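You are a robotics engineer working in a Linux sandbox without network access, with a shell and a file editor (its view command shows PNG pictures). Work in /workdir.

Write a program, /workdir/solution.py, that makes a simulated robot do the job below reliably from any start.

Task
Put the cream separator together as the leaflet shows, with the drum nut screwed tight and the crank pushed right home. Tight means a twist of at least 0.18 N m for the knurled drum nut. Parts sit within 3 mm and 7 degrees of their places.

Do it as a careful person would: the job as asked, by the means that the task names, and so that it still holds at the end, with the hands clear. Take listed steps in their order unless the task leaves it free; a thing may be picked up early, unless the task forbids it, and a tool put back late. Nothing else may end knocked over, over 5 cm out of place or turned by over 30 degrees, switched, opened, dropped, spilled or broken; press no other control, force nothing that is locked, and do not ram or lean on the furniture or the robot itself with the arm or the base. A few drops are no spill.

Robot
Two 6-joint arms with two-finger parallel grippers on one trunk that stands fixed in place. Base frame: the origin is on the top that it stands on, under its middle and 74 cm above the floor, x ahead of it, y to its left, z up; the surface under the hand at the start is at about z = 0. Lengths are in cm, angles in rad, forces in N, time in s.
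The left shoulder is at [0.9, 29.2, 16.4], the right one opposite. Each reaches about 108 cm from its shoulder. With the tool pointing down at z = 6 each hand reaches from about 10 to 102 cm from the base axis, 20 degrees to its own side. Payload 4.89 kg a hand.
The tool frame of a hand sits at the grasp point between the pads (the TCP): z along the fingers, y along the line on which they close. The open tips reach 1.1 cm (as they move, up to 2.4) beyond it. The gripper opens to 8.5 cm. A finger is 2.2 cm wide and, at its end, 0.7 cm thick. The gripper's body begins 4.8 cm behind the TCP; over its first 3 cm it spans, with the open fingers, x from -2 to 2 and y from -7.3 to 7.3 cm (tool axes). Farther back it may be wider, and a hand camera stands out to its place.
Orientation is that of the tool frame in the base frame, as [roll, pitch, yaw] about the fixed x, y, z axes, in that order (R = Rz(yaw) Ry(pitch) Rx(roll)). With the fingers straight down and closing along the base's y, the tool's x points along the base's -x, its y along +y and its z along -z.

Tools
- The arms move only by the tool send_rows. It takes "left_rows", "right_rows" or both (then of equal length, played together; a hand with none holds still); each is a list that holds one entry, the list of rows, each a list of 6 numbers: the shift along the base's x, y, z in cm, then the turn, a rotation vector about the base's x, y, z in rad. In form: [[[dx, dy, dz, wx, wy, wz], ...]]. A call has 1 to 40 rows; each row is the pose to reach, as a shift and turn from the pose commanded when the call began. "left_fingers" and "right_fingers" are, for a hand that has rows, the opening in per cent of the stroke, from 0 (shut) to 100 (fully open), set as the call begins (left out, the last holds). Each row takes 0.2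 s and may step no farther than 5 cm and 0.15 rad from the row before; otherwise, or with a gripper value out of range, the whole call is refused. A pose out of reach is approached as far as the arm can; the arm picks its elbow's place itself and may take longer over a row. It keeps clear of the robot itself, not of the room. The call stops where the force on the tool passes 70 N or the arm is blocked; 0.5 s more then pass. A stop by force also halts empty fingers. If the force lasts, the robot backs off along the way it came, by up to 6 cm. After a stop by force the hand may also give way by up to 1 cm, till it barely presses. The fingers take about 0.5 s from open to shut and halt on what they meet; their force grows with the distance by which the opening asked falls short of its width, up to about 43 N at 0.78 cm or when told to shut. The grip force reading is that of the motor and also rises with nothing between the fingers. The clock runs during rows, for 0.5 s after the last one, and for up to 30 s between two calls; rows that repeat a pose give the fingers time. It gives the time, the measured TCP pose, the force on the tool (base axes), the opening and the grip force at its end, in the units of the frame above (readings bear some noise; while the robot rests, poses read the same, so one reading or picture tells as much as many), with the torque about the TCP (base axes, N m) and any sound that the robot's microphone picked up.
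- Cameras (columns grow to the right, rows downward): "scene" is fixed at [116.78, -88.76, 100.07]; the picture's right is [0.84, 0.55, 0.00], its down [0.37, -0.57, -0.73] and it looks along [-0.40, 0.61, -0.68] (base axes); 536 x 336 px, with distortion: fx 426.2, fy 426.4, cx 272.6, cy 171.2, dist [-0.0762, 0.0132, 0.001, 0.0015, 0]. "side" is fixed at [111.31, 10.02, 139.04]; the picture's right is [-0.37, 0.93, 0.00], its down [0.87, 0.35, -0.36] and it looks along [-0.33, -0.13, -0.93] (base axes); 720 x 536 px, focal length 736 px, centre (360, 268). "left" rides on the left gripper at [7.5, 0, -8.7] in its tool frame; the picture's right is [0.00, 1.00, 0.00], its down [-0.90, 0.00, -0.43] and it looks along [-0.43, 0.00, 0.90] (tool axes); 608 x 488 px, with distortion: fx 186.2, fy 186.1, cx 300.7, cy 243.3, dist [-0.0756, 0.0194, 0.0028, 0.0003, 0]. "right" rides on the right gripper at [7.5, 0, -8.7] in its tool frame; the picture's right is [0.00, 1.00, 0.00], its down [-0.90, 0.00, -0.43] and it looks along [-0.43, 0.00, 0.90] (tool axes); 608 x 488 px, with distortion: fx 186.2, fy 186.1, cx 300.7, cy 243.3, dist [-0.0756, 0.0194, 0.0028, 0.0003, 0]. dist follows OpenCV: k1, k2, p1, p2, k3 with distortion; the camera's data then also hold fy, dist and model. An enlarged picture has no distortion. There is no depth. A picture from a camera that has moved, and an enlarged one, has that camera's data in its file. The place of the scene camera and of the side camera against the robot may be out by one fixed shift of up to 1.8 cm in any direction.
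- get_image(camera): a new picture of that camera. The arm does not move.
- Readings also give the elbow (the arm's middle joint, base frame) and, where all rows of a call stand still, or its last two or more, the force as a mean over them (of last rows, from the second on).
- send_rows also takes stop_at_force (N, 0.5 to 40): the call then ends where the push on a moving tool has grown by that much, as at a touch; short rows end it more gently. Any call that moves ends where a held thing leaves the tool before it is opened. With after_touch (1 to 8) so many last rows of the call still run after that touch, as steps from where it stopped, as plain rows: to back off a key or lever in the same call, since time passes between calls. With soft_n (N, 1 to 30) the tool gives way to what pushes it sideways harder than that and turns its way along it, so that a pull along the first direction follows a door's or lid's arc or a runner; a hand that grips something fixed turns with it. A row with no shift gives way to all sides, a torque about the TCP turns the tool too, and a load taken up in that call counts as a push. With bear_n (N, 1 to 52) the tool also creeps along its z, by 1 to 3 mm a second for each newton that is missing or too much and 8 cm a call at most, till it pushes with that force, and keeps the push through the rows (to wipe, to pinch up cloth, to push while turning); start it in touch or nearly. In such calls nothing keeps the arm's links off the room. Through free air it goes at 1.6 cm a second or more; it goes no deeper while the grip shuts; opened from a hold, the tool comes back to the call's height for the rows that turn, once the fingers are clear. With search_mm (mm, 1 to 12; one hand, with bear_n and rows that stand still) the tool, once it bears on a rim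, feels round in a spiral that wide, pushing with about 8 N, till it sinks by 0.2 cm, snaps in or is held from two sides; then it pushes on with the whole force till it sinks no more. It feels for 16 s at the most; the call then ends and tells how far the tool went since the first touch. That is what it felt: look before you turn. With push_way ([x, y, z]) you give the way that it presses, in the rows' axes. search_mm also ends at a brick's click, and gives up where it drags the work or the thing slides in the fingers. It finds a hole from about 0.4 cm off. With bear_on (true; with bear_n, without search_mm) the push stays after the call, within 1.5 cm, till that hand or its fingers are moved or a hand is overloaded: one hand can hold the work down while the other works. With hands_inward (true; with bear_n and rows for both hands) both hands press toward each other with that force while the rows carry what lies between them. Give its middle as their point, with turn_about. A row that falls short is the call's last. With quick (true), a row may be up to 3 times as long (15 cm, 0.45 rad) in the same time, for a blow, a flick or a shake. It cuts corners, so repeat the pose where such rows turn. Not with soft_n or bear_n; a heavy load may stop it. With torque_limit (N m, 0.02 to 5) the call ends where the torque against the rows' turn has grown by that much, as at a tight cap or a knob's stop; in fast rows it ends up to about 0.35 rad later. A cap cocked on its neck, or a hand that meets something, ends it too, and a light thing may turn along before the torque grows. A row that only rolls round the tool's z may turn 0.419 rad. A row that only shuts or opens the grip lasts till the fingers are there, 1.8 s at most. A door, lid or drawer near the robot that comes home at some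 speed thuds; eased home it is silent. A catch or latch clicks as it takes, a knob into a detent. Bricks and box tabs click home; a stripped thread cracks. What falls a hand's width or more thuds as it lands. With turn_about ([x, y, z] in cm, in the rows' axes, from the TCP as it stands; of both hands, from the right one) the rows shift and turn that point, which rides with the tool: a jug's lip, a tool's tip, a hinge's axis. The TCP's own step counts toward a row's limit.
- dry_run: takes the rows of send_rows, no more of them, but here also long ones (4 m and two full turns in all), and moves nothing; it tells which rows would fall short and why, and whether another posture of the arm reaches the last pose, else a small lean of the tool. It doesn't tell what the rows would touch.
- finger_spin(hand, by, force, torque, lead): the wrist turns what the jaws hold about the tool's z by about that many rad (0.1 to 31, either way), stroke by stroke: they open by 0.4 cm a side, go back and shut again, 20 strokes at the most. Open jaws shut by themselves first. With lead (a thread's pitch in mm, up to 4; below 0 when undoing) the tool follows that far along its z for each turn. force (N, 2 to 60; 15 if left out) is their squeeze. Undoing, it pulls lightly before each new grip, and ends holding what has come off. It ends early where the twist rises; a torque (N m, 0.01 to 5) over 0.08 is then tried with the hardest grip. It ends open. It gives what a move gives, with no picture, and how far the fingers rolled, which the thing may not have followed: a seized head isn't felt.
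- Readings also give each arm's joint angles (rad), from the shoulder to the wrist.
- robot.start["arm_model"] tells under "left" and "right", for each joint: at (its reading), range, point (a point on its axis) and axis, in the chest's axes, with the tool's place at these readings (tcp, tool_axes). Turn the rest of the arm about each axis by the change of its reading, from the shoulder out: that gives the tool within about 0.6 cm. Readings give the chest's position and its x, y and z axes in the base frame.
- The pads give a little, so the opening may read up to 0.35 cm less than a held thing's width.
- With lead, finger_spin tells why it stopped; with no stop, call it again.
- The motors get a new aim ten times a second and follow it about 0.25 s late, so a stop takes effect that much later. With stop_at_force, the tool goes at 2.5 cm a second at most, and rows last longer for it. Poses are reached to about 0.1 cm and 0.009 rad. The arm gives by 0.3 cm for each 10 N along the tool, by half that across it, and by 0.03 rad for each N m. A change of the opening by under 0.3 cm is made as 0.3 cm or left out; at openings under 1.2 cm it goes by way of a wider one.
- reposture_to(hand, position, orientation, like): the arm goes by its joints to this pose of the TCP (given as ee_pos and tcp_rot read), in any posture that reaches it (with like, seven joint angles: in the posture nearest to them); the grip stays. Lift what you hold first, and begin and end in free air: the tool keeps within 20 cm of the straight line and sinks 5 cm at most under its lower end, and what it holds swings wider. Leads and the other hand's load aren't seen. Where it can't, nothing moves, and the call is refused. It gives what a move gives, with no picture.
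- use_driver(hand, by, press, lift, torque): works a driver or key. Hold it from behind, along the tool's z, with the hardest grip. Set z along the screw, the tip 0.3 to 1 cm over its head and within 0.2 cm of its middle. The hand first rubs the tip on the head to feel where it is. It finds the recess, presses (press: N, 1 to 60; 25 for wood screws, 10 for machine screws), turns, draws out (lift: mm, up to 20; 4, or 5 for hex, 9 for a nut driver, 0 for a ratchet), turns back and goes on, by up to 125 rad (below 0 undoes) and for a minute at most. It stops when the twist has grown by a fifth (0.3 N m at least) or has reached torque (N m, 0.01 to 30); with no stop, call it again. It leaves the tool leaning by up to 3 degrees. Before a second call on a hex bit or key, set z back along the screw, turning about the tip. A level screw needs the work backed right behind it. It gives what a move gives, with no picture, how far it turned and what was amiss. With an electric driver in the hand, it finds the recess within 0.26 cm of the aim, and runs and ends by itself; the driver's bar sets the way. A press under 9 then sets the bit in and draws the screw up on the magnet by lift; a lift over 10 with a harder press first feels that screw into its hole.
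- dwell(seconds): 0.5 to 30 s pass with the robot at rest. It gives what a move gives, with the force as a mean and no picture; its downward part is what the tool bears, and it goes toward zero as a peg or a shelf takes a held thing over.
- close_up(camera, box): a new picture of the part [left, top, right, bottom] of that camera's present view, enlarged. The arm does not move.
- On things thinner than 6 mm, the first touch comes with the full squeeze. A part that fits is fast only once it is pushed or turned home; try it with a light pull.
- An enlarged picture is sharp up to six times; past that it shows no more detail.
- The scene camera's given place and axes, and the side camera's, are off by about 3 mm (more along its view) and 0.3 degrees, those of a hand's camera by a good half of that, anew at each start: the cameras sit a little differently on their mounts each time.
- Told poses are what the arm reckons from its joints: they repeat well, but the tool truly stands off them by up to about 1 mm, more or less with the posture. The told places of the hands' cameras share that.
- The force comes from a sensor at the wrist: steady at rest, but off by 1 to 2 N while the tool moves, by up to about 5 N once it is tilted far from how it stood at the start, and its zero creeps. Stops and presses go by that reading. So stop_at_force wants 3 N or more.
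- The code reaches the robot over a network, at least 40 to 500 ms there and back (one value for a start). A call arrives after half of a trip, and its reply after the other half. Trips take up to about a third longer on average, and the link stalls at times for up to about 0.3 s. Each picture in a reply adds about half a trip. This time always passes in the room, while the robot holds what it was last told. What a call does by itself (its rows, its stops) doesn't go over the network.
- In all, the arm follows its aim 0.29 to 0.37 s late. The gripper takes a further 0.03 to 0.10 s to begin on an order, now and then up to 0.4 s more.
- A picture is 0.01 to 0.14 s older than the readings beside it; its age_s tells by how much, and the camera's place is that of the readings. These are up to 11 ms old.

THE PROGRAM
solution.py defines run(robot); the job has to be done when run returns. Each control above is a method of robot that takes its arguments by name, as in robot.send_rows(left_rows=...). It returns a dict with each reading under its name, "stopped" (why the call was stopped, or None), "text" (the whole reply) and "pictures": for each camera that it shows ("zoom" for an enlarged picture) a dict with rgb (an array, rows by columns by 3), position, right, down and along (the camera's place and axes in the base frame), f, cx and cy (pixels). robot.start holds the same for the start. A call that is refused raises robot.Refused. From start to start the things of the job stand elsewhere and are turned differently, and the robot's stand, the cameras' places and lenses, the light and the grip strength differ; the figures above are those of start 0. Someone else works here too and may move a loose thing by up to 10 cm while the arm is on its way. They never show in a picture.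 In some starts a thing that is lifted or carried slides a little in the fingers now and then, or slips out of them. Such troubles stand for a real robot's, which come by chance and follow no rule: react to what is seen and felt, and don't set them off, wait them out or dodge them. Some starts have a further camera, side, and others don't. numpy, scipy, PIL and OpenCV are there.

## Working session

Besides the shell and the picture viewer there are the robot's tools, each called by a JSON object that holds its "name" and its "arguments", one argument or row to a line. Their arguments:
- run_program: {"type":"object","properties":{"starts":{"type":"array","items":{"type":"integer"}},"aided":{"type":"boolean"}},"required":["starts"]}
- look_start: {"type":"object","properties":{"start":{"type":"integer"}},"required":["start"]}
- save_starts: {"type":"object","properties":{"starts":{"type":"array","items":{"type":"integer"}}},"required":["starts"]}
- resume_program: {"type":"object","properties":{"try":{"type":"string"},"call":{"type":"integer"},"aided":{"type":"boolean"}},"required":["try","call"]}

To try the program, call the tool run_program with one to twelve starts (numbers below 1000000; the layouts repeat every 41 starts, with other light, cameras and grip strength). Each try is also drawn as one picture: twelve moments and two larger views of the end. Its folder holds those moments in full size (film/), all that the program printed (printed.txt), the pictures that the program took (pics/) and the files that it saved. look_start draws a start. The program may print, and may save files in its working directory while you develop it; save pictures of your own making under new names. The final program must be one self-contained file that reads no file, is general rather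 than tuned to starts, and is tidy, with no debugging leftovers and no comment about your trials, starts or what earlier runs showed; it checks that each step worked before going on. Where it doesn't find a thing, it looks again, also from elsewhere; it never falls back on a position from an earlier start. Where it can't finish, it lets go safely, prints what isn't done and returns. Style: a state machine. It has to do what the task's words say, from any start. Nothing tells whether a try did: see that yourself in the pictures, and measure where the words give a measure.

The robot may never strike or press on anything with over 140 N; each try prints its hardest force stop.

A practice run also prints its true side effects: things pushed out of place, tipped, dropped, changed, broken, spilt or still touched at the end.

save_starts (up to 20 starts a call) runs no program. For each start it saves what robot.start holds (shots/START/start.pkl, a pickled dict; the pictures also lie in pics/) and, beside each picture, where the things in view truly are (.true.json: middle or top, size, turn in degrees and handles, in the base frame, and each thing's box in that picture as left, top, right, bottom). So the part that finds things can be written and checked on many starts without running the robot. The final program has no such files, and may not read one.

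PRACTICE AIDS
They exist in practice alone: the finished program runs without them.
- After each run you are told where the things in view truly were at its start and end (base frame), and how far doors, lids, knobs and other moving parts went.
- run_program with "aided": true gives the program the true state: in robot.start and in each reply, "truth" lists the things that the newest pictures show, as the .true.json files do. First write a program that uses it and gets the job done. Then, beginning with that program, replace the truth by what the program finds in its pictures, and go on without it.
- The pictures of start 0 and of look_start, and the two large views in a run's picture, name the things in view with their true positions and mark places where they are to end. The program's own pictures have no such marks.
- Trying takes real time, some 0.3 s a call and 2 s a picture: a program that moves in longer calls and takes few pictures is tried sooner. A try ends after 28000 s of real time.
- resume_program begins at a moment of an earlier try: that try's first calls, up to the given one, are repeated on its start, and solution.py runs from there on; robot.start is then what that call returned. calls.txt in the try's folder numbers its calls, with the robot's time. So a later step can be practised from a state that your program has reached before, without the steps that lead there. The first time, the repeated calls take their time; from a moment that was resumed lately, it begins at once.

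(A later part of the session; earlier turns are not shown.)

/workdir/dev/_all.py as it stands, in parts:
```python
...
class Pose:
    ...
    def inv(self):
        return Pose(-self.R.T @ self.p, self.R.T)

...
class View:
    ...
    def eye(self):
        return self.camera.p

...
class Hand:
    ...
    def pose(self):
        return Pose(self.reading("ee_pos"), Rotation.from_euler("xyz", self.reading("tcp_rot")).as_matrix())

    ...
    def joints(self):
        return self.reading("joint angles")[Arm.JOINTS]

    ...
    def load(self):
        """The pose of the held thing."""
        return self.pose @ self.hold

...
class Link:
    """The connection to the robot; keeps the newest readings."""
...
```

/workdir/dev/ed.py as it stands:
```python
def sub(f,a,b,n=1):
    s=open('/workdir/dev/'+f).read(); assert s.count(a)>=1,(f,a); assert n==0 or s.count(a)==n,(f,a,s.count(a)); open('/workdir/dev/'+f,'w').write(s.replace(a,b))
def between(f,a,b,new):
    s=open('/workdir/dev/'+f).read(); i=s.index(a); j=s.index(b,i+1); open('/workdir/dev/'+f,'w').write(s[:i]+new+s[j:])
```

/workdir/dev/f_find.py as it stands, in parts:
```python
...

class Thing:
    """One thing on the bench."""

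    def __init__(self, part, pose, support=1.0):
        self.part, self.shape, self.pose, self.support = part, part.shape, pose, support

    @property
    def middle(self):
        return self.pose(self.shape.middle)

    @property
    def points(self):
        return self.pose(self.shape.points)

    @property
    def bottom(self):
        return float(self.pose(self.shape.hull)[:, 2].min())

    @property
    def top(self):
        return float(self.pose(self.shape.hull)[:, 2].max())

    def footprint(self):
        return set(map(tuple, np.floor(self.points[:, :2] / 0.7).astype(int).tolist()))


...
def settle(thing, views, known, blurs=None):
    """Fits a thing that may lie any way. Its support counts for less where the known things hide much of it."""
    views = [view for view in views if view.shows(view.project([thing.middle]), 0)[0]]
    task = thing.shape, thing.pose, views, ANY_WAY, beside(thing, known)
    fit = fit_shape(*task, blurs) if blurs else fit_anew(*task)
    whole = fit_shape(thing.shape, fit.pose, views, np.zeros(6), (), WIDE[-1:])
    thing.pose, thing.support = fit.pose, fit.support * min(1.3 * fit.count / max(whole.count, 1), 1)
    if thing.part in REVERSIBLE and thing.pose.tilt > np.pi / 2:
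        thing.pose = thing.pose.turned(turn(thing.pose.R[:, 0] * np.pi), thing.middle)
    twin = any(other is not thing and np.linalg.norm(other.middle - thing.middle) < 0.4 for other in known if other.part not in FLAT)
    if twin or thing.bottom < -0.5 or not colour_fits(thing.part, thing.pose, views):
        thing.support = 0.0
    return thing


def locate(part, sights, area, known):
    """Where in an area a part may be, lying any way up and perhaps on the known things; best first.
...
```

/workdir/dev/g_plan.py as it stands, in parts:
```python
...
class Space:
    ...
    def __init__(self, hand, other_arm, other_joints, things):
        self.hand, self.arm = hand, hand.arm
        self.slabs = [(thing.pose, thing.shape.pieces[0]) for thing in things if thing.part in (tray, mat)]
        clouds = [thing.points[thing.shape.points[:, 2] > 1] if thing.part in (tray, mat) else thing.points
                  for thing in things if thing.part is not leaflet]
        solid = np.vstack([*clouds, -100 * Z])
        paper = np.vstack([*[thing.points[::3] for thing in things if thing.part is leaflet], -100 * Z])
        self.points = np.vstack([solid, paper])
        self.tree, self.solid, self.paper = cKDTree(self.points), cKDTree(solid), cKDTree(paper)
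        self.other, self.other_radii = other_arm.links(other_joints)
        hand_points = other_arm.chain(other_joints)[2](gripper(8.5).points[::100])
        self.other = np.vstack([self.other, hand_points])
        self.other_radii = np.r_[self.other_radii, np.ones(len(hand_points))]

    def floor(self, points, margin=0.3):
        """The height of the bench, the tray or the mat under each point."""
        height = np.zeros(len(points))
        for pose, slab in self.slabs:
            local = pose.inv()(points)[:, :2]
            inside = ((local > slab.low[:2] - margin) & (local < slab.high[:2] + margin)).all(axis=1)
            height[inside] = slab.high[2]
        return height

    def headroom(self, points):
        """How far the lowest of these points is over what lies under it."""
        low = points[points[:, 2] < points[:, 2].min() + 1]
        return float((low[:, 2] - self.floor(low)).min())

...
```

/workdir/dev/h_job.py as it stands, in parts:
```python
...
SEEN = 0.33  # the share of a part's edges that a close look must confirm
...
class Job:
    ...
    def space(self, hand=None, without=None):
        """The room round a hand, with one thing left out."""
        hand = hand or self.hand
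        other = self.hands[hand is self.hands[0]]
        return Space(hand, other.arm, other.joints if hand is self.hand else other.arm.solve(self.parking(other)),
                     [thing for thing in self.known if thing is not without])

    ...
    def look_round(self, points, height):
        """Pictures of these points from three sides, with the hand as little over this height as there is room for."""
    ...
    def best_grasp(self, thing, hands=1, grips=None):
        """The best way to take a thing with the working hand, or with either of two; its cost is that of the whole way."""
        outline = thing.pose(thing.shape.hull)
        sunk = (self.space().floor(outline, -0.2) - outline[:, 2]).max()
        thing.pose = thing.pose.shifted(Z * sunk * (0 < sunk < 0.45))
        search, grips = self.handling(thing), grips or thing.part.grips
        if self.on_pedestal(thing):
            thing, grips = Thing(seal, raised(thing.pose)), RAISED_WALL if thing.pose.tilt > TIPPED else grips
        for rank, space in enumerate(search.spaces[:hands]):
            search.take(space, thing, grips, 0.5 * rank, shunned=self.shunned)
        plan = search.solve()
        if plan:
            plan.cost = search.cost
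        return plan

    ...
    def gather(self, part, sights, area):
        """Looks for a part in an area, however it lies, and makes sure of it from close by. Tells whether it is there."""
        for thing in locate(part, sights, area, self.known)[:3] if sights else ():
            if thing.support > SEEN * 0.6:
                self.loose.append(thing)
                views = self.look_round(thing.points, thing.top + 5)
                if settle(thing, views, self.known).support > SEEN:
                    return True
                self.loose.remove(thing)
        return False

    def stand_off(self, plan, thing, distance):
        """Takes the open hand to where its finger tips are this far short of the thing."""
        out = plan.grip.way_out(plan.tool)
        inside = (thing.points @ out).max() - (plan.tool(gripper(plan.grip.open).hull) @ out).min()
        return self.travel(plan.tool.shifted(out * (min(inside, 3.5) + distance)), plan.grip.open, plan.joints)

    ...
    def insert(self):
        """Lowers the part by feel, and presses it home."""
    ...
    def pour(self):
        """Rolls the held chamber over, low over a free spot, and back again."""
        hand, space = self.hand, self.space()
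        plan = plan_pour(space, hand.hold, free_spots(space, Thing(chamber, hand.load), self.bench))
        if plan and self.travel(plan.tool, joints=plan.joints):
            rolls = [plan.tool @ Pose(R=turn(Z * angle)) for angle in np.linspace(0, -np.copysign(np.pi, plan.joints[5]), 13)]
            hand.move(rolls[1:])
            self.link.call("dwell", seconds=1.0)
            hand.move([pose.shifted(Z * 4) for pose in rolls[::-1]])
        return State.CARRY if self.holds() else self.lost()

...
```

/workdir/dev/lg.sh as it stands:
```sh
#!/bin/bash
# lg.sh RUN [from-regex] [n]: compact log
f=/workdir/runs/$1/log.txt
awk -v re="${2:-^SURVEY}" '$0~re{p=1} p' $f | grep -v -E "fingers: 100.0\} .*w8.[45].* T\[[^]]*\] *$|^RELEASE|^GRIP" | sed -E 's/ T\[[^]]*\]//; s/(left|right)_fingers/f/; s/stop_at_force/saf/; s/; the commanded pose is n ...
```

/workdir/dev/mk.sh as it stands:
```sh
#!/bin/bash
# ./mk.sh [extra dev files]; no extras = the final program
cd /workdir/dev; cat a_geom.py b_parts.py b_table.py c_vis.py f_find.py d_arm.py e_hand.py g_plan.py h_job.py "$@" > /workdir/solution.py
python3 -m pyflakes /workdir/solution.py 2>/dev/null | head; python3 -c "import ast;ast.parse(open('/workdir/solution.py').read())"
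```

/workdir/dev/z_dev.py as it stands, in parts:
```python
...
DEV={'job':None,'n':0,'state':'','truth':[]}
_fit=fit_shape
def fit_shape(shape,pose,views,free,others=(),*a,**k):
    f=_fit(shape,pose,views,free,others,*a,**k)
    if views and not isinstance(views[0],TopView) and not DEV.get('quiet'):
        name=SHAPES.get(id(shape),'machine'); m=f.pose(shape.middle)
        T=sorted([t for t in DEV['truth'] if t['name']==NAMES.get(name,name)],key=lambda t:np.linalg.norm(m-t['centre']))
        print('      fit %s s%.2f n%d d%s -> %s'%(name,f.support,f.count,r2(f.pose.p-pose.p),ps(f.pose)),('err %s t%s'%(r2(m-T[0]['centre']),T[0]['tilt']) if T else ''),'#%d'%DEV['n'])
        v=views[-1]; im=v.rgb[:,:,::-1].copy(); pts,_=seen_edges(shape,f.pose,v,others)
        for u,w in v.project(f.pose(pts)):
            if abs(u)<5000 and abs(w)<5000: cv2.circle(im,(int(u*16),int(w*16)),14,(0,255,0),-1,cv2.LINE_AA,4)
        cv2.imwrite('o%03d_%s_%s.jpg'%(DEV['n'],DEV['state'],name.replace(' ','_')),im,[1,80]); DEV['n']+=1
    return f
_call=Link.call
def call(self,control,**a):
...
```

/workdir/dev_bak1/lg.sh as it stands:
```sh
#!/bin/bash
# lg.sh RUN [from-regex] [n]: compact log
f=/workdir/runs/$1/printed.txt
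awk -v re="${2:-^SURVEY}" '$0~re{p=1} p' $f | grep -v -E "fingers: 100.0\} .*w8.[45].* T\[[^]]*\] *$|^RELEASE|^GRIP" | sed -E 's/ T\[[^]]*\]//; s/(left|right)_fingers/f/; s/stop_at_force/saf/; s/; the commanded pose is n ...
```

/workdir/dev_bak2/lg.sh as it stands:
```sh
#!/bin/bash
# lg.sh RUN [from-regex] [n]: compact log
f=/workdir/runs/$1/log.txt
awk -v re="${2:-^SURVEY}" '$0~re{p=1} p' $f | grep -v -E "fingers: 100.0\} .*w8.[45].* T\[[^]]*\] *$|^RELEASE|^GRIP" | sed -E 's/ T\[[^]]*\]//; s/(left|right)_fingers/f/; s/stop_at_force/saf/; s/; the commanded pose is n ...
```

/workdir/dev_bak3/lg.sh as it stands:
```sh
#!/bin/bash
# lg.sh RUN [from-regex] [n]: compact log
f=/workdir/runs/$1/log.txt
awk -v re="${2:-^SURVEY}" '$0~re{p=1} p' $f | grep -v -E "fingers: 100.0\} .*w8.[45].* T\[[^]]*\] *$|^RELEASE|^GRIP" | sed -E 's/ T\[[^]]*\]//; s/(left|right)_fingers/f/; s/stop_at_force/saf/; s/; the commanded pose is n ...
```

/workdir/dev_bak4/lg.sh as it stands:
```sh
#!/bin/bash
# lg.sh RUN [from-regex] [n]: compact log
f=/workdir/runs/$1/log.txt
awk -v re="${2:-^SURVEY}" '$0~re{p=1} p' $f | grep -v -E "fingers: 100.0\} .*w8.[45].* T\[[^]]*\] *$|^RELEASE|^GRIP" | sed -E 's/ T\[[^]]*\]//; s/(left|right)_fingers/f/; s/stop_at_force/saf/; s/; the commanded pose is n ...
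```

```bash
cd /workdir/dev; W=200 ./lg.sh 038_start20 "^STEP_BACK" 150 | grep -v "^ fit machine" | cut -c1-190
```

```text
STEP_BACK float right t=267 c115
 c116  {f: 80.0} -> [53.57,-0.22,20.87] w6.77 F[1.2,-2.1,-2.6]  
 c117  {saf: 4.0} -> [54.63,3.55,18.73] w6.77 F[0.5,-2.5,-3.0]  
 c118  {f: 0.0} -> [54.68,3.58,18.76] w5.80 F[0.6,-2.4,-0.4]  
POUR float chamber right t=283 c119
 c123 dwell {seconds: 1.0} -> [53.25,-23.94,6.35] w5.80 F[0.6,-1.2,-2.2] load [52.64,-21.53,7.25] y80 t124.0 
CARRY float chamber right t=306 c125
 plan right cost 0.51 lean 62 [55.35,3.84,18.76] j [0.3,0.7,1.1,1.0,0.8,0.6] cpu 0.3
AIM float chamber right t=311 c126
 onlook 1 [1.18,-0.79,-0.52] s0.47 n188 cpu0.1
 fit float chamber s0.59 n322 d[-0.03,0.09,-0.1] -> [54.8,4.25,18.2] y156 t0.2  #36
INSERT float chamber right t=311 c129
 c130  {saf: 4.0} -> [55.43,3.72,18.77] w5.80 F[-1.4,0.1,3.6] load [54.87,4.19,16.11] y156 t0.2 
 c131  {bear_n: 8.0} -> [55.43,3.72,18.77] w5.80 F[-2.1,0.0,6.9] load [54.87,4.19,16.11] y156 t0.2 
 c132  {f: 80.0} -> [55.43,3.72,18.77] w6.77 F[-0.9,0.1,0.2] load [54.88,4.19,16.11] y156 t0.3 
CHECK float chamber right t=322 c133
 onlook 0 [1.18,-0.79,-0.52] s0.00 n0 cpu0.1
 fit float chamber s0.63 n322 d[0.01,0.03,-0.11] -> [54.9,4.22,16.09] y89 t0.3  #37
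 fit float chamber s0.63 n322 d[0.01,0.03,-0.6] -> [54.9,4.22,16.09] y89 t0.3  #38
 fit float chamber s0.63 n322 d[0.01,0.02,-1.1] -> [54.9,4.22,16.1] y89 t0.3  #39
CHOOSE float right t=322 c135
 plan right cost 0.51 lean 62 [55.43,3.73,18.86] j [0.3,0.7,1.1,1.0,0.8,0.6] cpu 0.0
SEARCH float right t=322 c135
 locate L1 float cpu23: [51.05,-25.92,2.66] y137 t146.0 0.62 err [-0.0,0.0,-0.1] t145; [55.43,-4.26,11.57] y98 t72.9 0.35 err [5.0,21.4,10.0] t145; [51.16,-25.94,4.48] y-2 t172.2 0.35 err [-
 fit float s0.60 n566 d[0.09,0.04,0.04] -> [51.14,-25.88,2.7] y138 t144.6 err [0.08,0.09,-0.01] t145 #42
 fit float s0.57 n569 d[0.0,0.0,0.0] -> [51.14,-25.88,2.7] y138 t144.6 err [0.08,0.09,-0.01] t145 #43
 float [51.14,-25.88,2.7] y138 t144.6 0.60 missing []
CHOOSE float right t=370 c151
 plan right cost 14.87 lean 35 [52.14,-24.54,3.45] j [0.3,0.5,1.7,1.8,1.9,2.6] cpu 8.5
APPROACH float right t=370 c151
 c152  {f: 63.53} -> [53.21,-23.38,8.07] w5.44 F[-1.0,0.5,1.0]  
 c153  {f: 63.53} -> [54.15,-21.75,8.49] w5.44 F[-1.8,0.9,1.7]  
 fit float s0.52 n252 d[-0.02,-0.01,-0.12] -> [51.13,-25.89,2.7] y138 t145.0 err [0.06,0.07,-0.02] t145 #44
 fit float s0.52 n252 d[-0.02,-0.01,-0.12] -> [51.13,-25.9,2.7] y138 t145.0 err [0.06,0.07,-0.02] t145 #45
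 fit float s0.52 n252 d[0.17,-0.45,-0.42] -> [51.13,-25.89,2.71] y138 t145.0 err [0.07,0.08,-0.01] t145 #46
 fit float s0.29 n207 d[0.07,0.51,0.15] -> [51.7,-26.05,3.02] y138 t149.4 err [0.61,-0.14,0.26] t145 #47
 fit float s0.52 n253 d[-0.11,-0.3,-0.34] -> [51.13,-25.88,2.71] y138 t145.1 err [0.07,0.08,-0.01] t145 #48
 fit float s0.52 n251 d[0.24,-0.19,-0.25] -> [51.13,-25.89,2.7] y138 t145.0 err [0.06,0.07,-0.02] t145 #49
 fit float s0.53 n251 d[-0.22,0.28,-0.07] -> [51.13,-25.89,2.7] y138 t145.0 err [0.06,0.07,-0.02] t145 #50
 fit float s0.52 n253 d[-0.2,0.12,0.03] -> [51.13,-25.89,2.7] y138 t145.0 err [0.06,0.08,-0.02] t145 #51
 fit float s0.52 n252 d[0.16,-0.5,-0.27] -> [51.13,-25.89,2.7] y137 t145.0 err [0.07,0.08,-0.02] t145 #52
 fit float s0.53 n255 d[0.17,-0.71,-0.38] -> [51.13,-25.88,2.7] y138 t144.9 err [0.07,0.08,-0.01] t145 #53
 fit float s0.52 n253 d[-0.45,0.19,-0.11] -> [51.13,-25.89,2.7] y138 t145.0 err [0.06,0.08,-0.02] t145 #54
 fit float s0.52 n252 d[0.02,0.21,0.34] -> [51.13,-25.89,2.7] y138 t144.9 err [0.06,0.07,-0.02] t145 #55
 fit float s0.52 n253 d[0.1,-0.69,-0.34] -> [51.13,-25.89,2.7] y138 t144.9 err [0.07,0.08,-0.02] t145 #56
 fit float s0.52 n253 d[0.28,-0.24,0.2] -> [51.13,-25.89,2.7] y138 t144.9 err [0.07,0.08,-0.02] t145 #57
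 fit float s0.53 n485 d[0.03,0.04,0.02] -> [51.16,-25.85,2.72] y138 t144.7 err [0.1,0.12,0.0] t145 #58
 fit float s0.53 n485 d[0.03,0.04,0.02] -> [51.16,-25.85,2.72] y138 t144.7 err [0.1,0.12,0.0] t145 #59
 fit float s0.53 n485 d[0.26,-0.34,-0.4] -> [51.16,-25.85,2.72] y138 t144.7 err [0.1,0.12,0.0] t145 #60
 fit float s0.53 n485 d[-0.37,0.83,-0.24] -> [51.16,-25.85,2.72] y138 t144.7 err [0.1,0.12,0.0] t145 #61
 fit float s0.53 n485 d[-0.06,-0.24,-0.24] -> [51.16,-25.85,2.72] y138 t144.7 err [0.1,0.12,0.0] t145 #62
 fit float s0.53 n485 d[0.34,-0.07,-0.24] -> [51.16,-25.85,2.72] y138 t144.7 err [0.1,0.12,0.0] t145 #63
 fit float s0.53 n485 d[-0.17,0.35,0.04] -> [51.16,-25.85,2.72] y138 t144.7 err [0.1,0.12,0.0] t145 #64
 fit float s0.53 n484 d[-0.2,0.1,0.29] -> [51.16,-25.85,2.72] y138 t144.7 err [0.1,0.12,0.0] t145 #65
 fit float s0.53 n485 d[0.19,-0.47,-0.09] -> [51.16,-25.85,2.72] y138 t144.7 err [0.1,0.12,0.0] t145 #66
 fit float s0.53 n485 d[0.19,-0.7,-0.18] -> [51.16,-25.85,2.72] y138 t144.7 err [0.1,0.12,0.0] t145 #67
 fit float s0.53 n485 d[-0.43,0.2,0.09] -> [51.16,-25.85,2.72] y138 t144.7 err [0.1,0.12,0.0] t145 #68
 fit float s0.53 n485 d[-0.05,0.1,0.76] -> [51.16,-25.85,2.72] y138 t144.7 err [0.1,0.12,0.0] t145 #69
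 fit float s0.53 n484 d[0.1,-0.7,-0.1] -> [51.16,-25.85,2.72] y137 t144.7 err [0.1,0.12,0.0] t145 #70
 fit float s0.53 n485 d[0.2,-0.36,0.64] -> [51.16,-25.85,2.72] y138 t144.7 err [0.1,0.12,0.0] t145 #71
 plan right cost 14.70 lean 35 [52.15,-24.5,3.44] j [0.3,0.5,1.7,1.8,1.9,2.6] cpu 12.0
 c157  {f: 63.53} -> [53.42,-22.85,6.35] w5.44 F[-1.1,1.3,1.8]  
 c158  {saf: 4.0} -> [52.15,-24.5,3.45] w5.44 F[-1.1,0.8,1.7]  
 c159  {f: 0.0} -> [52.15,-24.5,3.46] w4.39 F[-1.2,1.2,1.9]  
CARRY float right t=415 c160
 plan right cost 14.70 lean 35 [52.15,-24.5,3.44] j [0.3,0.5,1.7,1.8,1.9,2.6] cpu 0.0
SET_DOWN float right t=415 c160
 fit float s0.49 n246 d[-0.17,0.09,-0.18] -> [52.91,-23.36,4.32] y-85 t50.2 err [-0.06,0.13,-0.04] t51 #72
 fit float s0.48 n246 d[-0.18,0.08,0.39] -> [52.9,-23.36,4.29] y-85 t50.1 err [-0.07,0.13,-0.06] t51 #73
 fit float s0.49 n246 d[-0.02,0.08,-0.07] -> [52.9,-23.36,4.31] y-85 t50.0 err [-0.07,0.13,-0.05] t51 #74
 fit float s0.45 n245 d[-0.26,0.1,-0.29] -> [52.96,-23.35,4.37] y-85 t51.4 err [-0.02,0.14,-0.01] t51 #75
 fit float s0.38 n246 d[-0.24,0.06,0.67] -> [52.85,-23.38,3.97] y-86 t51.4 err [-0.13,0.12,-0.4] t51 #76
 fit float s0.47 n246 d[0.36,0.07,0.5] -> [52.86,-23.37,4.24] y-85 t49.4 err [-0.1,0.12,-0.11] t51 #77
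 fit float s0.15 n220 d[-0.19,0.01,0.15] -> [53.36,-23.43,4.44] y-91 t81.8 err [0.17,0.1,-0.42] t51 #78
 c163  {saf: 3.0} -> [53.83,-23.45,4.21] w4.39 F[-1.4,1.2,2.9] load [52.97,-23.37,2.37] y-85 t51.9 
 c164  {f: 63.53} -> [53.83,-23.45,4.21] w5.36 F[-1.3,1.2,2.5] load [52.97,-23.37,2.37] y-85 t51.9 
float: put down to be taken anew
HUNT float right t=430 c165
 locate L2 float cpu8: [53.27,-23.54,1.82] y0 t178.6 0.57 err [-0.0,0.0,-1.0] t0; [53.31,-23.54,0.76] y-89 t2.3 0.50 err [-0.0,0.0,-0.0] t0; [41.03,-19.96,8.28] y-90 t82.1 0.20 err [-13.3,3.
 fit float s0.57 n558 d[0.02,0.03,-0.08] -> [53.29,-23.51,1.74] y-0 t179.6 err [-0.01,0.08,-1.06] t0 #79
 fit float s0.51 n556 d[0.0,0.0,0.0] -> [53.29,-23.51,1.74] y-0 t179.6 err [-0.01,0.08,-1.06] t0 #80
CHOOSE float right t=466 c177
 plan right cost 32.27 lean 70 [53.57,-24.99,2.65] j [-0.4,0.6,2.0,1.6,0.6,0.5] cpu 17.0
APPROACH float right t=466 c177
 c178  {f: 63.53} -> [54.61,-30.27,4.64] w5.44 F[0.4,-1.7,-1.2]  
 fit float s0.42 n162 d[0.07,-0.29,0.04] -> [53.36,-23.8,1.78] y-0 t172.3 err [0.04,-0.07,-1.01] t0 #81
 fit float s0.42 n162 d[0.07,-0.29,0.04] -> [53.35,-23.8,1.78] y-0 t172.2 err [0.04,-0.07,-1.01] t0 #82
 fit float s0.65 n198 d[-0.46,0.35,-0.07] -> [53.28,-23.5,1.77] y0 t179.6 err [-0.01,0.1,-1.03] t0 #83
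 fit float s0.42 n335 d[0.1,-0.09,-0.03] -> [53.38,-23.59,1.75] y0 t175.3 err [0.02,0.06,-1.05] t0 #84
 fit float s0.42 n335 d[0.1,-0.09,-0.03] -> [53.38,-23.59,1.75] y0 t175.3 err [0.02,0.06,-1.05] t0 #85
 fit float s0.42 n341 d[-0.34,0.25,-0.27] -> [53.4,-23.58,1.76] y1 t175.3 err [0.03,0.06,-1.04] t0 #86
 fit float s0.42 n336 d[0.91,-0.16,-0.46] -> [53.38,-23.58,1.75] y-0 t175.3 err [0.02,0.06,-1.05] t0 #87
 fit float s0.42 n332 d[-0.05,0.27,-0.08] -> [53.38,-23.59,1.74] y-0 t175.2 err [0.01,0.06,-1.06] t0 #88
 fit float s0.42 n339 d[-0.21,-0.05,-0.28] -> [53.39,-23.58,1.75] y1 t175.3 err [0.03,0.06,-1.05] t0 #89
 fit float s0.42 n335 d[0.44,-0.17,-0.08] -> [53.37,-23.59,1.74] y-0 t175.3 err [0.01,0.06,-1.05] t0 #90
 fit float s0.31 n319 d[0.39,-0.23,0.23] -> [53.44,-23.68,1.73] y0 t171.7 err [0.04,0.01,-1.06] t0 #91
 fit float s0.42 n335 d[-0.38,0.17,0.07] -> [53.38,-23.6,1.75] y-0 t175.4 err [0.02,0.05,-1.04] t0 #92
 fit float s0.42 n341 d[-0.52,0.38,0.1] -> [53.39,-23.58,1.75] y1 t175.3 err [0.03,0.06,-1.04] t0 #93
 fit float s0.42 n334 d[0.54,0.05,0.12] -> [53.38,-23.59,1.74] y0 t175.2 err [0.01,0.06,-1.05] t0 #94
 fit float s0.42 n335 d[0.25,-0.49,0.58] -> [53.38,-23.58,1.74] y0 t175.3 err [0.02,0.06,-1.05] t0 #95
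 fit float s0.42 n339 d[-0.44,0.39,0.2] -> [53.4,-23.57,1.76] y1 t175.3 err [0.03,0.06,-1.04] t0 #96
 fit float s0.42 n337 d[-0.25,-0.29,0.62] -> [53.39,-23.58,1.75] y1 t175.3 err [0.02,0.06,-1.05] t0 #97
float: no way to take it
CHOOSE float right t=494 c181
DRAG float right t=494 c181
 c182  {f: 0.0} -> [52.87,-23.28,6.44] w0.00 F[-0.3,0.1,0.2]  
 c183  {saf: 3.0} -> [52.79,-23.27,5.21] w0.00 F[0.2,0.0,0.6]  
 c184  {bear_n: 4.0,soft_n: 8.0} -> [49.33,-21.28,5.2] w0.00 F[1.7,-0.7,4.8]  
float: there is no room to take it
HUNT float right t=511 c185
 locate L3 float cpu7: [49.84,-21.58,1.84] y1 t177.3 0.56 err [0.0,0.1,-1.0] t0; [49.8,-21.55,0.8] y180 t1.9 0.51 err [0.0,0.0,0.0] t0; [47.14,-10.5,7.66] y-135 t128.1 0.18 err [-3.2,11.7,5.
 fit float s0.56 n558 d[0.0,0.06,-0.08] -> [49.84,-21.52,1.76] y-0 t179.8 err [0.05,0.08,-1.04] t0 #98
 fit float s0.50 n558 d[0.0,0.0,0.0] -> [49.84,-21.52,1.76] y-0 t179.8 err [0.05,0.08,-1.04] t0 #99
CHOOSE float right t=546 c197
DRAG float right t=546 c197
 c198  {f: 0.0} -> [50.19,-22.01,6.65] w0.00 F[-0.3,0.4,-0.4]  
 c199  {saf: 3.0} -> [50.19,-22.02,5.2] w0.00 F[0.7,0.3,1.2]  
 c200  {bear_n: 4.0,soft_n: 8.0} -> [53.69,-23.96,5.22] w0.00 F[-1.1,0.9,3.1]  
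float: there is no room to take it
HUNT float right t=564 c201
 locate L4 float cpu9: [53.27,-23.43,1.82] y-89 t178.0 0.56 err [0.0,0.0,-1.0] t0; [53.28,-23.44,0.72] y-0 t1.8 0.47 err [0.1,0.0,-0.1] t0; [44.98,-8.76,9.47] y-129 t113.3 0.25 err [-9.0,15.
 fit float s0.56 n557 d[0.01,-0.02,-0.05] -> [53.28,-23.45,1.77] y-91 t179.7 err [0.08,0.04,-1.03] t0 #100
 fit float s0.52 n556 d[0.0,0.0,0.0] -> [53.28,-23.45,1.77] y-91 t179.7 err [0.08,0.04,-1.03] t0 #101
CHOOSE float right t=601 c213
 plan right cost 29.23 lean 55 [53.03,-24.51,3.02] j [-0.4,0.4,2.4,2.6,0.6,1.3] cpu 38.1
APPROACH float right t=601 c213
 c214  {f: 63.53} -> [50.93,-27.06,8.71] w5.40 F[0.7,-1.1,-2.0]  
 c215  {f: 63.53} -> [51.97,-28.96,6.32] w5.40 F[0.9,-1.8,-1.8]  
 fit float s0.44 n159 d[0.01,-0.11,-0.03] -> [53.29,-23.56,1.74] y-91 t172.1 err [0.12,0.06,-1.05] t0 #102
 fit float s0.44 n159 d[0.01,-0.11,-0.03] -> [53.29,-23.56,1.74] y-91 t172.1 err [0.12,0.06,-1.05] t0 #103
 fit float s0.44 n165 d[0.35,0.34,-0.12] -> [53.29,-23.57,1.76] y-90 t171.2 err [0.12,0.08,-1.03] t0 #104
 fit float s0.44 n168 d[-0.07,-0.93,-0.18] -> [53.29,-23.57,1.77] y-90 t170.6 err [0.12,0.09,-1.02] t0 #105
 fit float s0.45 n161 d[0.37,0.03,-0.06] -> [53.28,-23.56,1.73] y-91 t171.0 err [0.13,0.09,-1.06] t0 #106
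 fit float s0.43 n163 d[0.05,0.2,-0.12] -> [53.29,-23.57,1.76] y-90 t171.4 err [0.12,0.07,-1.03] t0 #107
 fit float s0.44 n162 d[-0.07,-0.46,-0.06] -> [53.28,-23.56,1.74] y-91 t171.9 err [0.12,0.07,-1.05] t0 #108
 fit float s0.45 n155 d[-0.04,-0.32,0.05] -> [53.28,-23.55,1.7] y-91 t171.0 err [0.13,0.1,-1.09] t0 #109
 fit float s0.44 n159 d[0.29,0.36,0.01] -> [53.28,-23.56,1.74] y-91 t172.5 err [0.12,0.06,-1.05] t0 #110
 fit float s0.44 n158 d[0.48,0.52,0.01] -> [53.29,-23.56,1.73] y-90 t172.0 err [0.12,0.07,-1.06] t0 #111
 fit float s0.45 n156 d[0.14,-0.55,0.01] -> [53.29,-23.55,1.71] y-91 t171.3 err [0.13,0.09,-1.08] t0 #112
 fit float s0.43 n152 d[-0.39,-0.23,0.15] -> [53.3,-23.54,1.66] y-90 t171.8 err [0.13,0.1,-1.13] t0 #113
 fit float s0.44 n160 d[0.49,0.45,0.03] -> [53.3,-23.55,1.71] y-89 t171.7 err [0.12,0.08,-1.08] t0 #114
 fit float s0.43 n153 d[-0.19,0.28,0.15] -> [53.3,-23.53,1.65] y-89 t171.1 err [0.13,0.12,-1.14] t0 #115
 fit float s0.39 n329 d[0.06,0.04,0.0] -> [53.35,-23.52,1.74] y-91 t170.8 err [0.09,0.12,-1.05] t0 #116
 fit float s0.39 n329 d[0.06,0.04,0.0] -> [53.35,-23.52,1.74] y-91 t170.8 err [0.09,0.12,-1.05] t0 #117
 fit float s0.39 n328 d[0.43,0.53,-0.17] -> [53.37,-23.51,1.74] y-91 t170.1 err [0.08,0.13,-1.05] t0 #118
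 fit float s0.39 n328 d[0.01,-0.69,-0.54] -> [53.37,-23.51,1.74] y-91 t170.5 err [0.08,0.12,-1.05] t0 #119
 fit float s0.39 n329 d[0.37,0.13,0.05] -> [53.29,-23.57,1.8] y-91 t170.8 err [0.12,0.08,-0.99] t0 #120
```

View /workdir/runs/038_start20/film.png

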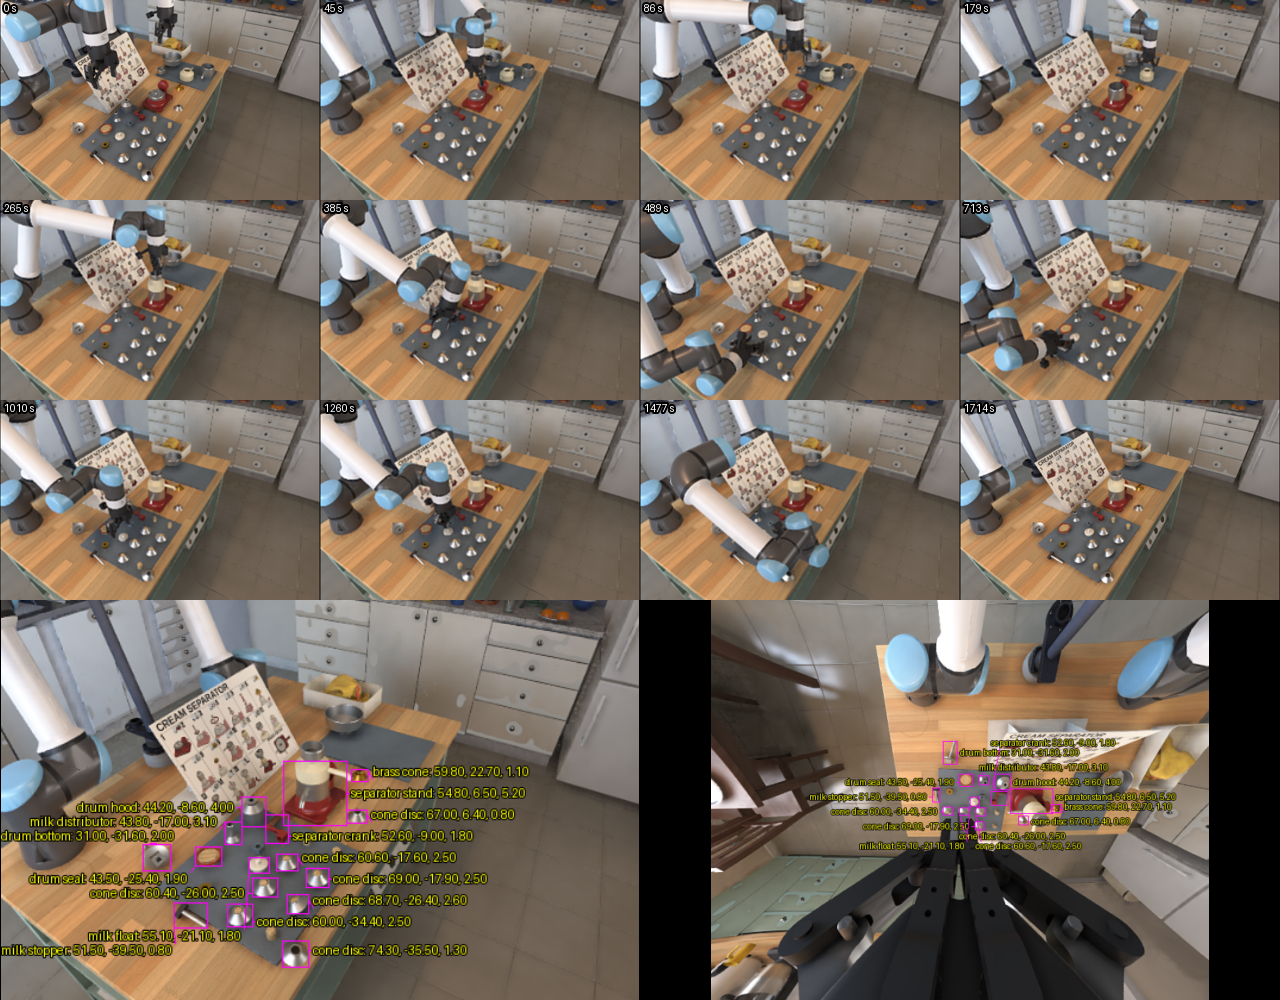

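```bash
cd /workdir/dev; W=170 ./lg.sh 038_start31 "^STEP_BACK" 30 | grep -v "^ fit machine"; echo; W=200 ./lg.sh 038_start31 "^PUSH_HOME" 20;  W=200 ./lg.sh 038_start31 "^CHOOSE stopper" 12 | grep -v "^ fit"
```

```text
STEP_BACK float left t=288 c116
 c117  {f: 80.0} -> [57.69,18.55,20.74] w6.87 F[-1.7,0.4,1.2]  
 c118  {saf: 4.0} -> [59.83,15.12,18.62] w6.87 F[-1.8,0.3,0.7]  
 c119  {f: 0.0} -> [59.8,15.08,18.64] w5.77 F[-1.7,0.1,0.8]  
POUR float chamber left t=302 c120
 c123  {} -> [46.6,28.34,5.65] w5.77 F[-2.5,-2.4,1.3] load [44.23,27.53,6.51] y133 t122.6 left hand out of reach,approached as far as the arm can: row 1 (row 1: joint 6 a
 c124 dwell {seconds: 1.0} -> [46.59,28.34,5.65] w5.77 F[-2.5,-2.5,1.4] load [44.22,27.53,6.51] y133 t122.6 
 c125  {} -> [46.49,28.38,5.86] w5.77 F[-2.7,-1.9,2.0] load [44.12,27.57,6.72] y133 t122.6 left hand out of reach,approached as far as the arm can: row 1 (row 1: joint 6 
CARRY float chamber left t=321 c125
 plan left cost 0.63 lean 62 [60.28,15.16,18.64] j [-0.1,0.4,1.7,1.5,0.6,0.9] cpu 0.2
SET_DOWN float chamber left t=321 c125
 fit float chamber s0.51 n320 d[-0.09,-0.01,-0.11] -> [44.03,27.56,6.61] y134 t122.4  #38
 c127  {saf: 3.0} -> [46.59,28.38,5.9] w5.77 F[-2.9,-0.7,2.3] load [45.09,28.78,3.7] y-39 t42.5 
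 c128  {f: 80.0} -> [46.59,28.43,5.91] w6.87 F[-3.0,-0.8,3.5] load [45.09,28.84,3.7] y-39 t42.5 
float chamber: put down to be taken anew
HUNT float chamber left t=331 c129
 locate L1 float chamber cpu16: [43.35,28.44,-0.25] y3 t0.9 0.60 ; [43.26,28.37,3.44] y-2 t177.5 0.52 ; [44.07,29.09,0.57] y-50 t22.3 0.38 
 fit float chamber s0.67 n971 d[-0.02,-0.01,0.16] -> [43.33,28.43,-0.09] y4 t0.1  #39
 fit float chamber s0.65 n971 d[0.0,0.0,0.0] -> [43.33,28.43,-0.09] y4 t0.1  #40
CHOOSE float chamber left t=375 c141
 plan left cost 0.35 lean 0 [43.33,28.43,3.34] j [0.0,0.1,2.4,2.5,1.6,-1.5] cpu 0.1
APPROACH float chamber left t=375 c141
 c142  {f: 80.0} -> [43.29,28.47,8.43] w6.84 F[-1.0,-0.3,-0.1]  
 c143  {f: 80.0} -> [43.39,28.43,8.5] w6.84 F[-0.7,-0.9,0.0]  
 fit float chamber s0.67 n324 d[0.02,-0.04,-0.08] -> [43.34,28.39,-0.08] y4 t0.1  #41
 fit float chamber s0.64 n324 d[0.0,-0.02,-0.04] -> [43.35,28.41,-0.04] y4 t0.0  #42
 plan left cost 0.21 lean 0 [43.35,28.41,3.34] j [0.0,0.1,2.4,2.5,1.6,-0.7] cpu 0.4
 c145  {f: 80.0} -> [43.31,28.45,5.99] w6.84 F[-0.2,-0.7,0.7]  
 c146  {saf: 4.0} -> [43.37,28.43,3.36] w6.84 F[-0.5,0.0,0.3]  
 c147  {f: 0.0} -> [43.37,28.42,3.38] w5.77 F[-0.4,-0.2,1.0]  

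PUSH_HOME crank right t=1149 c334
 c335  {f: 0.0} -> [75.56,12.85,7.92] w0.00 F[0.3,-1.3,0.3]  
 c336  {saf: 4.0} -> [72.97,12.72,7.94] w0.00 F[1.6,-0.9,0.1]  
 c337  {bear_n: 10.0} -> [72.93,12.69,8.05] w0.00 F[8.4,-1.0,-0.1]  
CHECK crank right t=1163 c338
 onlook 1 [-0.29,0.47,0.1] s0.28 n575 cpu0.2
 fit crank s0.42 n373 d[-0.07,-0.04,0.04] -> [68.89,14.57,7.55] y0 t1.4 err [0.03,-0.0,0.07] t2 #172
 fit crank s0.42 n373 d[-0.56,-0.05,0.05] -> [68.89,14.57,7.56] y0 t1.4 err [0.03,-0.0,0.08] t2 #173
 fit crank s0.17 n371 d[-0.09,-0.04,0.04] -> [69.86,14.58,7.54] y0 t1.1 err [1.02,0.01,0.08] t2 #174
 fit machine s0.33 n918 d[0.0,0.0,0.0] -> [60.16,14.54,0.01] y1 t0.0  #175
 fit machine s0.37 n738 d[0.0,0.0,0.0] -> [60.16,14.54,0.01] y1 t0.0  #176
FINISH  right t=1163 c340
The separator is put together.
CHOOSE stopper left t=632 c234
 plan left cost 0.21 lean 3 [60.31,14.7,22.46] j [0.2,0.3,1.6,1.9,1.6,1.8] cpu 5.6
DRAG stopper left t=632 c234
 c236  {f: 0.0} -> [54.36,-9.16,6.71] w0.00 F[-0.6,0.0,0.5]  
 c237  {saf: 3.0} -> [54.26,-9.19,4.23] w0.00 F[0.1,0.5,1.8]  
 c238  {bear_n: 4.0,soft_n: 8.0} -> [54.28,-5.26,4.22] w0.00 F[-0.4,-1.8,3.5]  
stopper: there is no room to take it
HUNT stopper right t=660 c239
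 recheck brass cone moved [0.06,-0.27,-0.31] 0.68; crank gone 0.18
 locate L4 stopper cpu39: [52.44,-3.64,0.91] y36 t88.9 0.52 err [-0.0,0.0,-0.4] t89; [56.3,-8.94,1.0] y-144 t89.6 0.39 err [-0.6,0.8,-0.4] t89; [52.74,-3.69,0.12] y106 t60.8 0.28 err [-0.4,0.1,0.6] t8
```

```bash
cd /workdir/dev; grep -n "c12[35] " ../runs/038_start31/log.txt | cut -c1-420; python3 - <<'EOF'
import pickle
s=pickle.load(open('/workdir/shots/31/start.pkl','rb')); print(s['arm_model']['left']['range'])
EOF
```

```text
144:    c123  {} -> [46.6, 28.34, 5.65] w5.77 F[-2.5, -2.4, 1.3] T[0.29, -0.35, -0.15] load [44.23, 27.53, 6.51] y133 t122.6 left hand out of reach, approached as far as the arm can: row 1 (row 1: joint 6 at its end (1 is at the shoulder); short by 0.1 cm and 0.122 rad)
146:    c125  {} -> [46.49, 28.38, 5.86] w5.77 F[-2.7, -1.9, 2.0] T[0.29, -0.42, -0.08] load [44.12, 27.57, 6.72] y133 t122.6 left hand out of reach, approached as far as the arm can: row 1 (row 1: joint 6 at its end (1 is at the shoulder); short by 0.5 cm and 0.035 rad)
[[-2.96706, 2.96706], [-1.65806, 1.95477], [0.0, 0.0], [0.03491, 2.86234], [-1.15192, 4.76475], [-2.96706, 2.96706], [-3.05433, 3.05433]]
```

```bash
cd /workdir/dev; cat > e_fix5.py <<'EOF'
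from ed import *
sub('h_job.py','np.linspace(0, -np.copysign(np.pi, plan.joints[5]), 13)','np.linspace(0, -np.copysign(2.8, plan.joints[5]), 13)')
sub('f_find.py','''class Thing:''','''def floor_under(points, things, margin):
    """The height of the bench, or of a tray or mat among things, under each point."""
    height = np.zeros(len(points))
    for thing in things:
        if thing.part in (tray, mat):
            slab, local = thing.shape.pieces[0], thing.pose.inv()(points)[:, :2]
            height[((local > slab.low[:2] - margin) & (local < slab.high[:2] + margin)).all(axis=1)] = slab.high[2]
    return height


class Thing:''')
sub('f_find.py','''    def footprint(self):''','''    def sunk(self, known, margin):
        """How deep it would reach into what lies under it."""
        outline = self.pose(self.shape.hull)
        return float((floor_under(outline, known, -margin) - outline[:, 2]).max())

    def footprint(self):''')
sub('f_find.py','thing.bottom < -0.5 or not','thing.sunk(known, 1.0) > 0.6 or not')
sub('g_plan.py','''        self.slabs = [(thing.pose, thing.shape.pieces[0]) for thing in things if thing.part in (tray, mat)]
        clouds = [thing.points[thing.shape.points[:, 2] > 1] if thing.part in (tray, mat) else thing.points
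''','''        self.slabs = [thing for thing in things if thing.part in (tray, mat)]
        clouds = [thing.points[thing.shape.points[:, 2] > 1] if thing in self.slabs else thing.points
''')
between('g_plan.py','    def floor(self','    def headroom','''    def floor(self, points, margin=0.3):
        return floor_under(points, self.slabs, margin)

''')
sub('h_job.py','''        outline = thing.pose(thing.shape.hull)
        sunk = (self.space().floor(outline, -0.2) - outline[:, 2]).max()
''','''        sunk = thing.sunk(self.fixtures, 0.2)
''')
between('h_job.py','        for thing in locate(part, sights, area','    def stand_off','''        found = locate(part, sights, area, self.known)[:3] if sights else []
        for thing in found:
            if thing.support > SEEN * 0.6:
                self.loose.append(thing)
                views, spot = self.look_round(thing.points, thing.top + 5), thing.middle
                self.loose.remove(thing)
                rivals = [settle(other, views, self.known) for other in found if np.linalg.norm(other.middle - spot) < 2.5]
                best = max(rivals, key=lambda rival: rival.support)
                if best.support > SEEN:
                    self.loose.append(best)
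                    return True
        return False

''')
EOF
python3 e_fix5.py
python3 - <<'EOF'
import sys; sys.path.insert(0,'/workdir/dev')
from ed import *
# log only the result of restarts
sub('z_dev.py','''_call=Link.call''','''_anew=fit_anew
def fit_anew(shape,pose,views,free,others=(),frame=np.eye(3)):
    q=DEV.get('quiet'); DEV['quiet']=True; f=_anew(shape,pose,views,free,others,frame); DEV['quiet']=q
    show(f,shape,pose,views,others); return f
_call=Link.call''')
sub('z_dev.py','''    f=_fit(shape,pose,views,free,others,*a,**k)
    if views and''','''    f=_fit(shape,pose,views,free,others,*a,**k); show(f,shape,pose,views,others); return f
def show(f,shape,pose,views,others):
    if views and''')
sub('z_dev.py','''DEV['n']+=1
    return f
''','''DEV['n']+=1
''')
EOF
./mk.sh z_dev.py; rm -rf ../dev_bak5; cp -r ../dev ../dev_bak5; df -h /workdir | tail -1
```

```text
/dev/vda        252G  4.6G   77G   6% /
```

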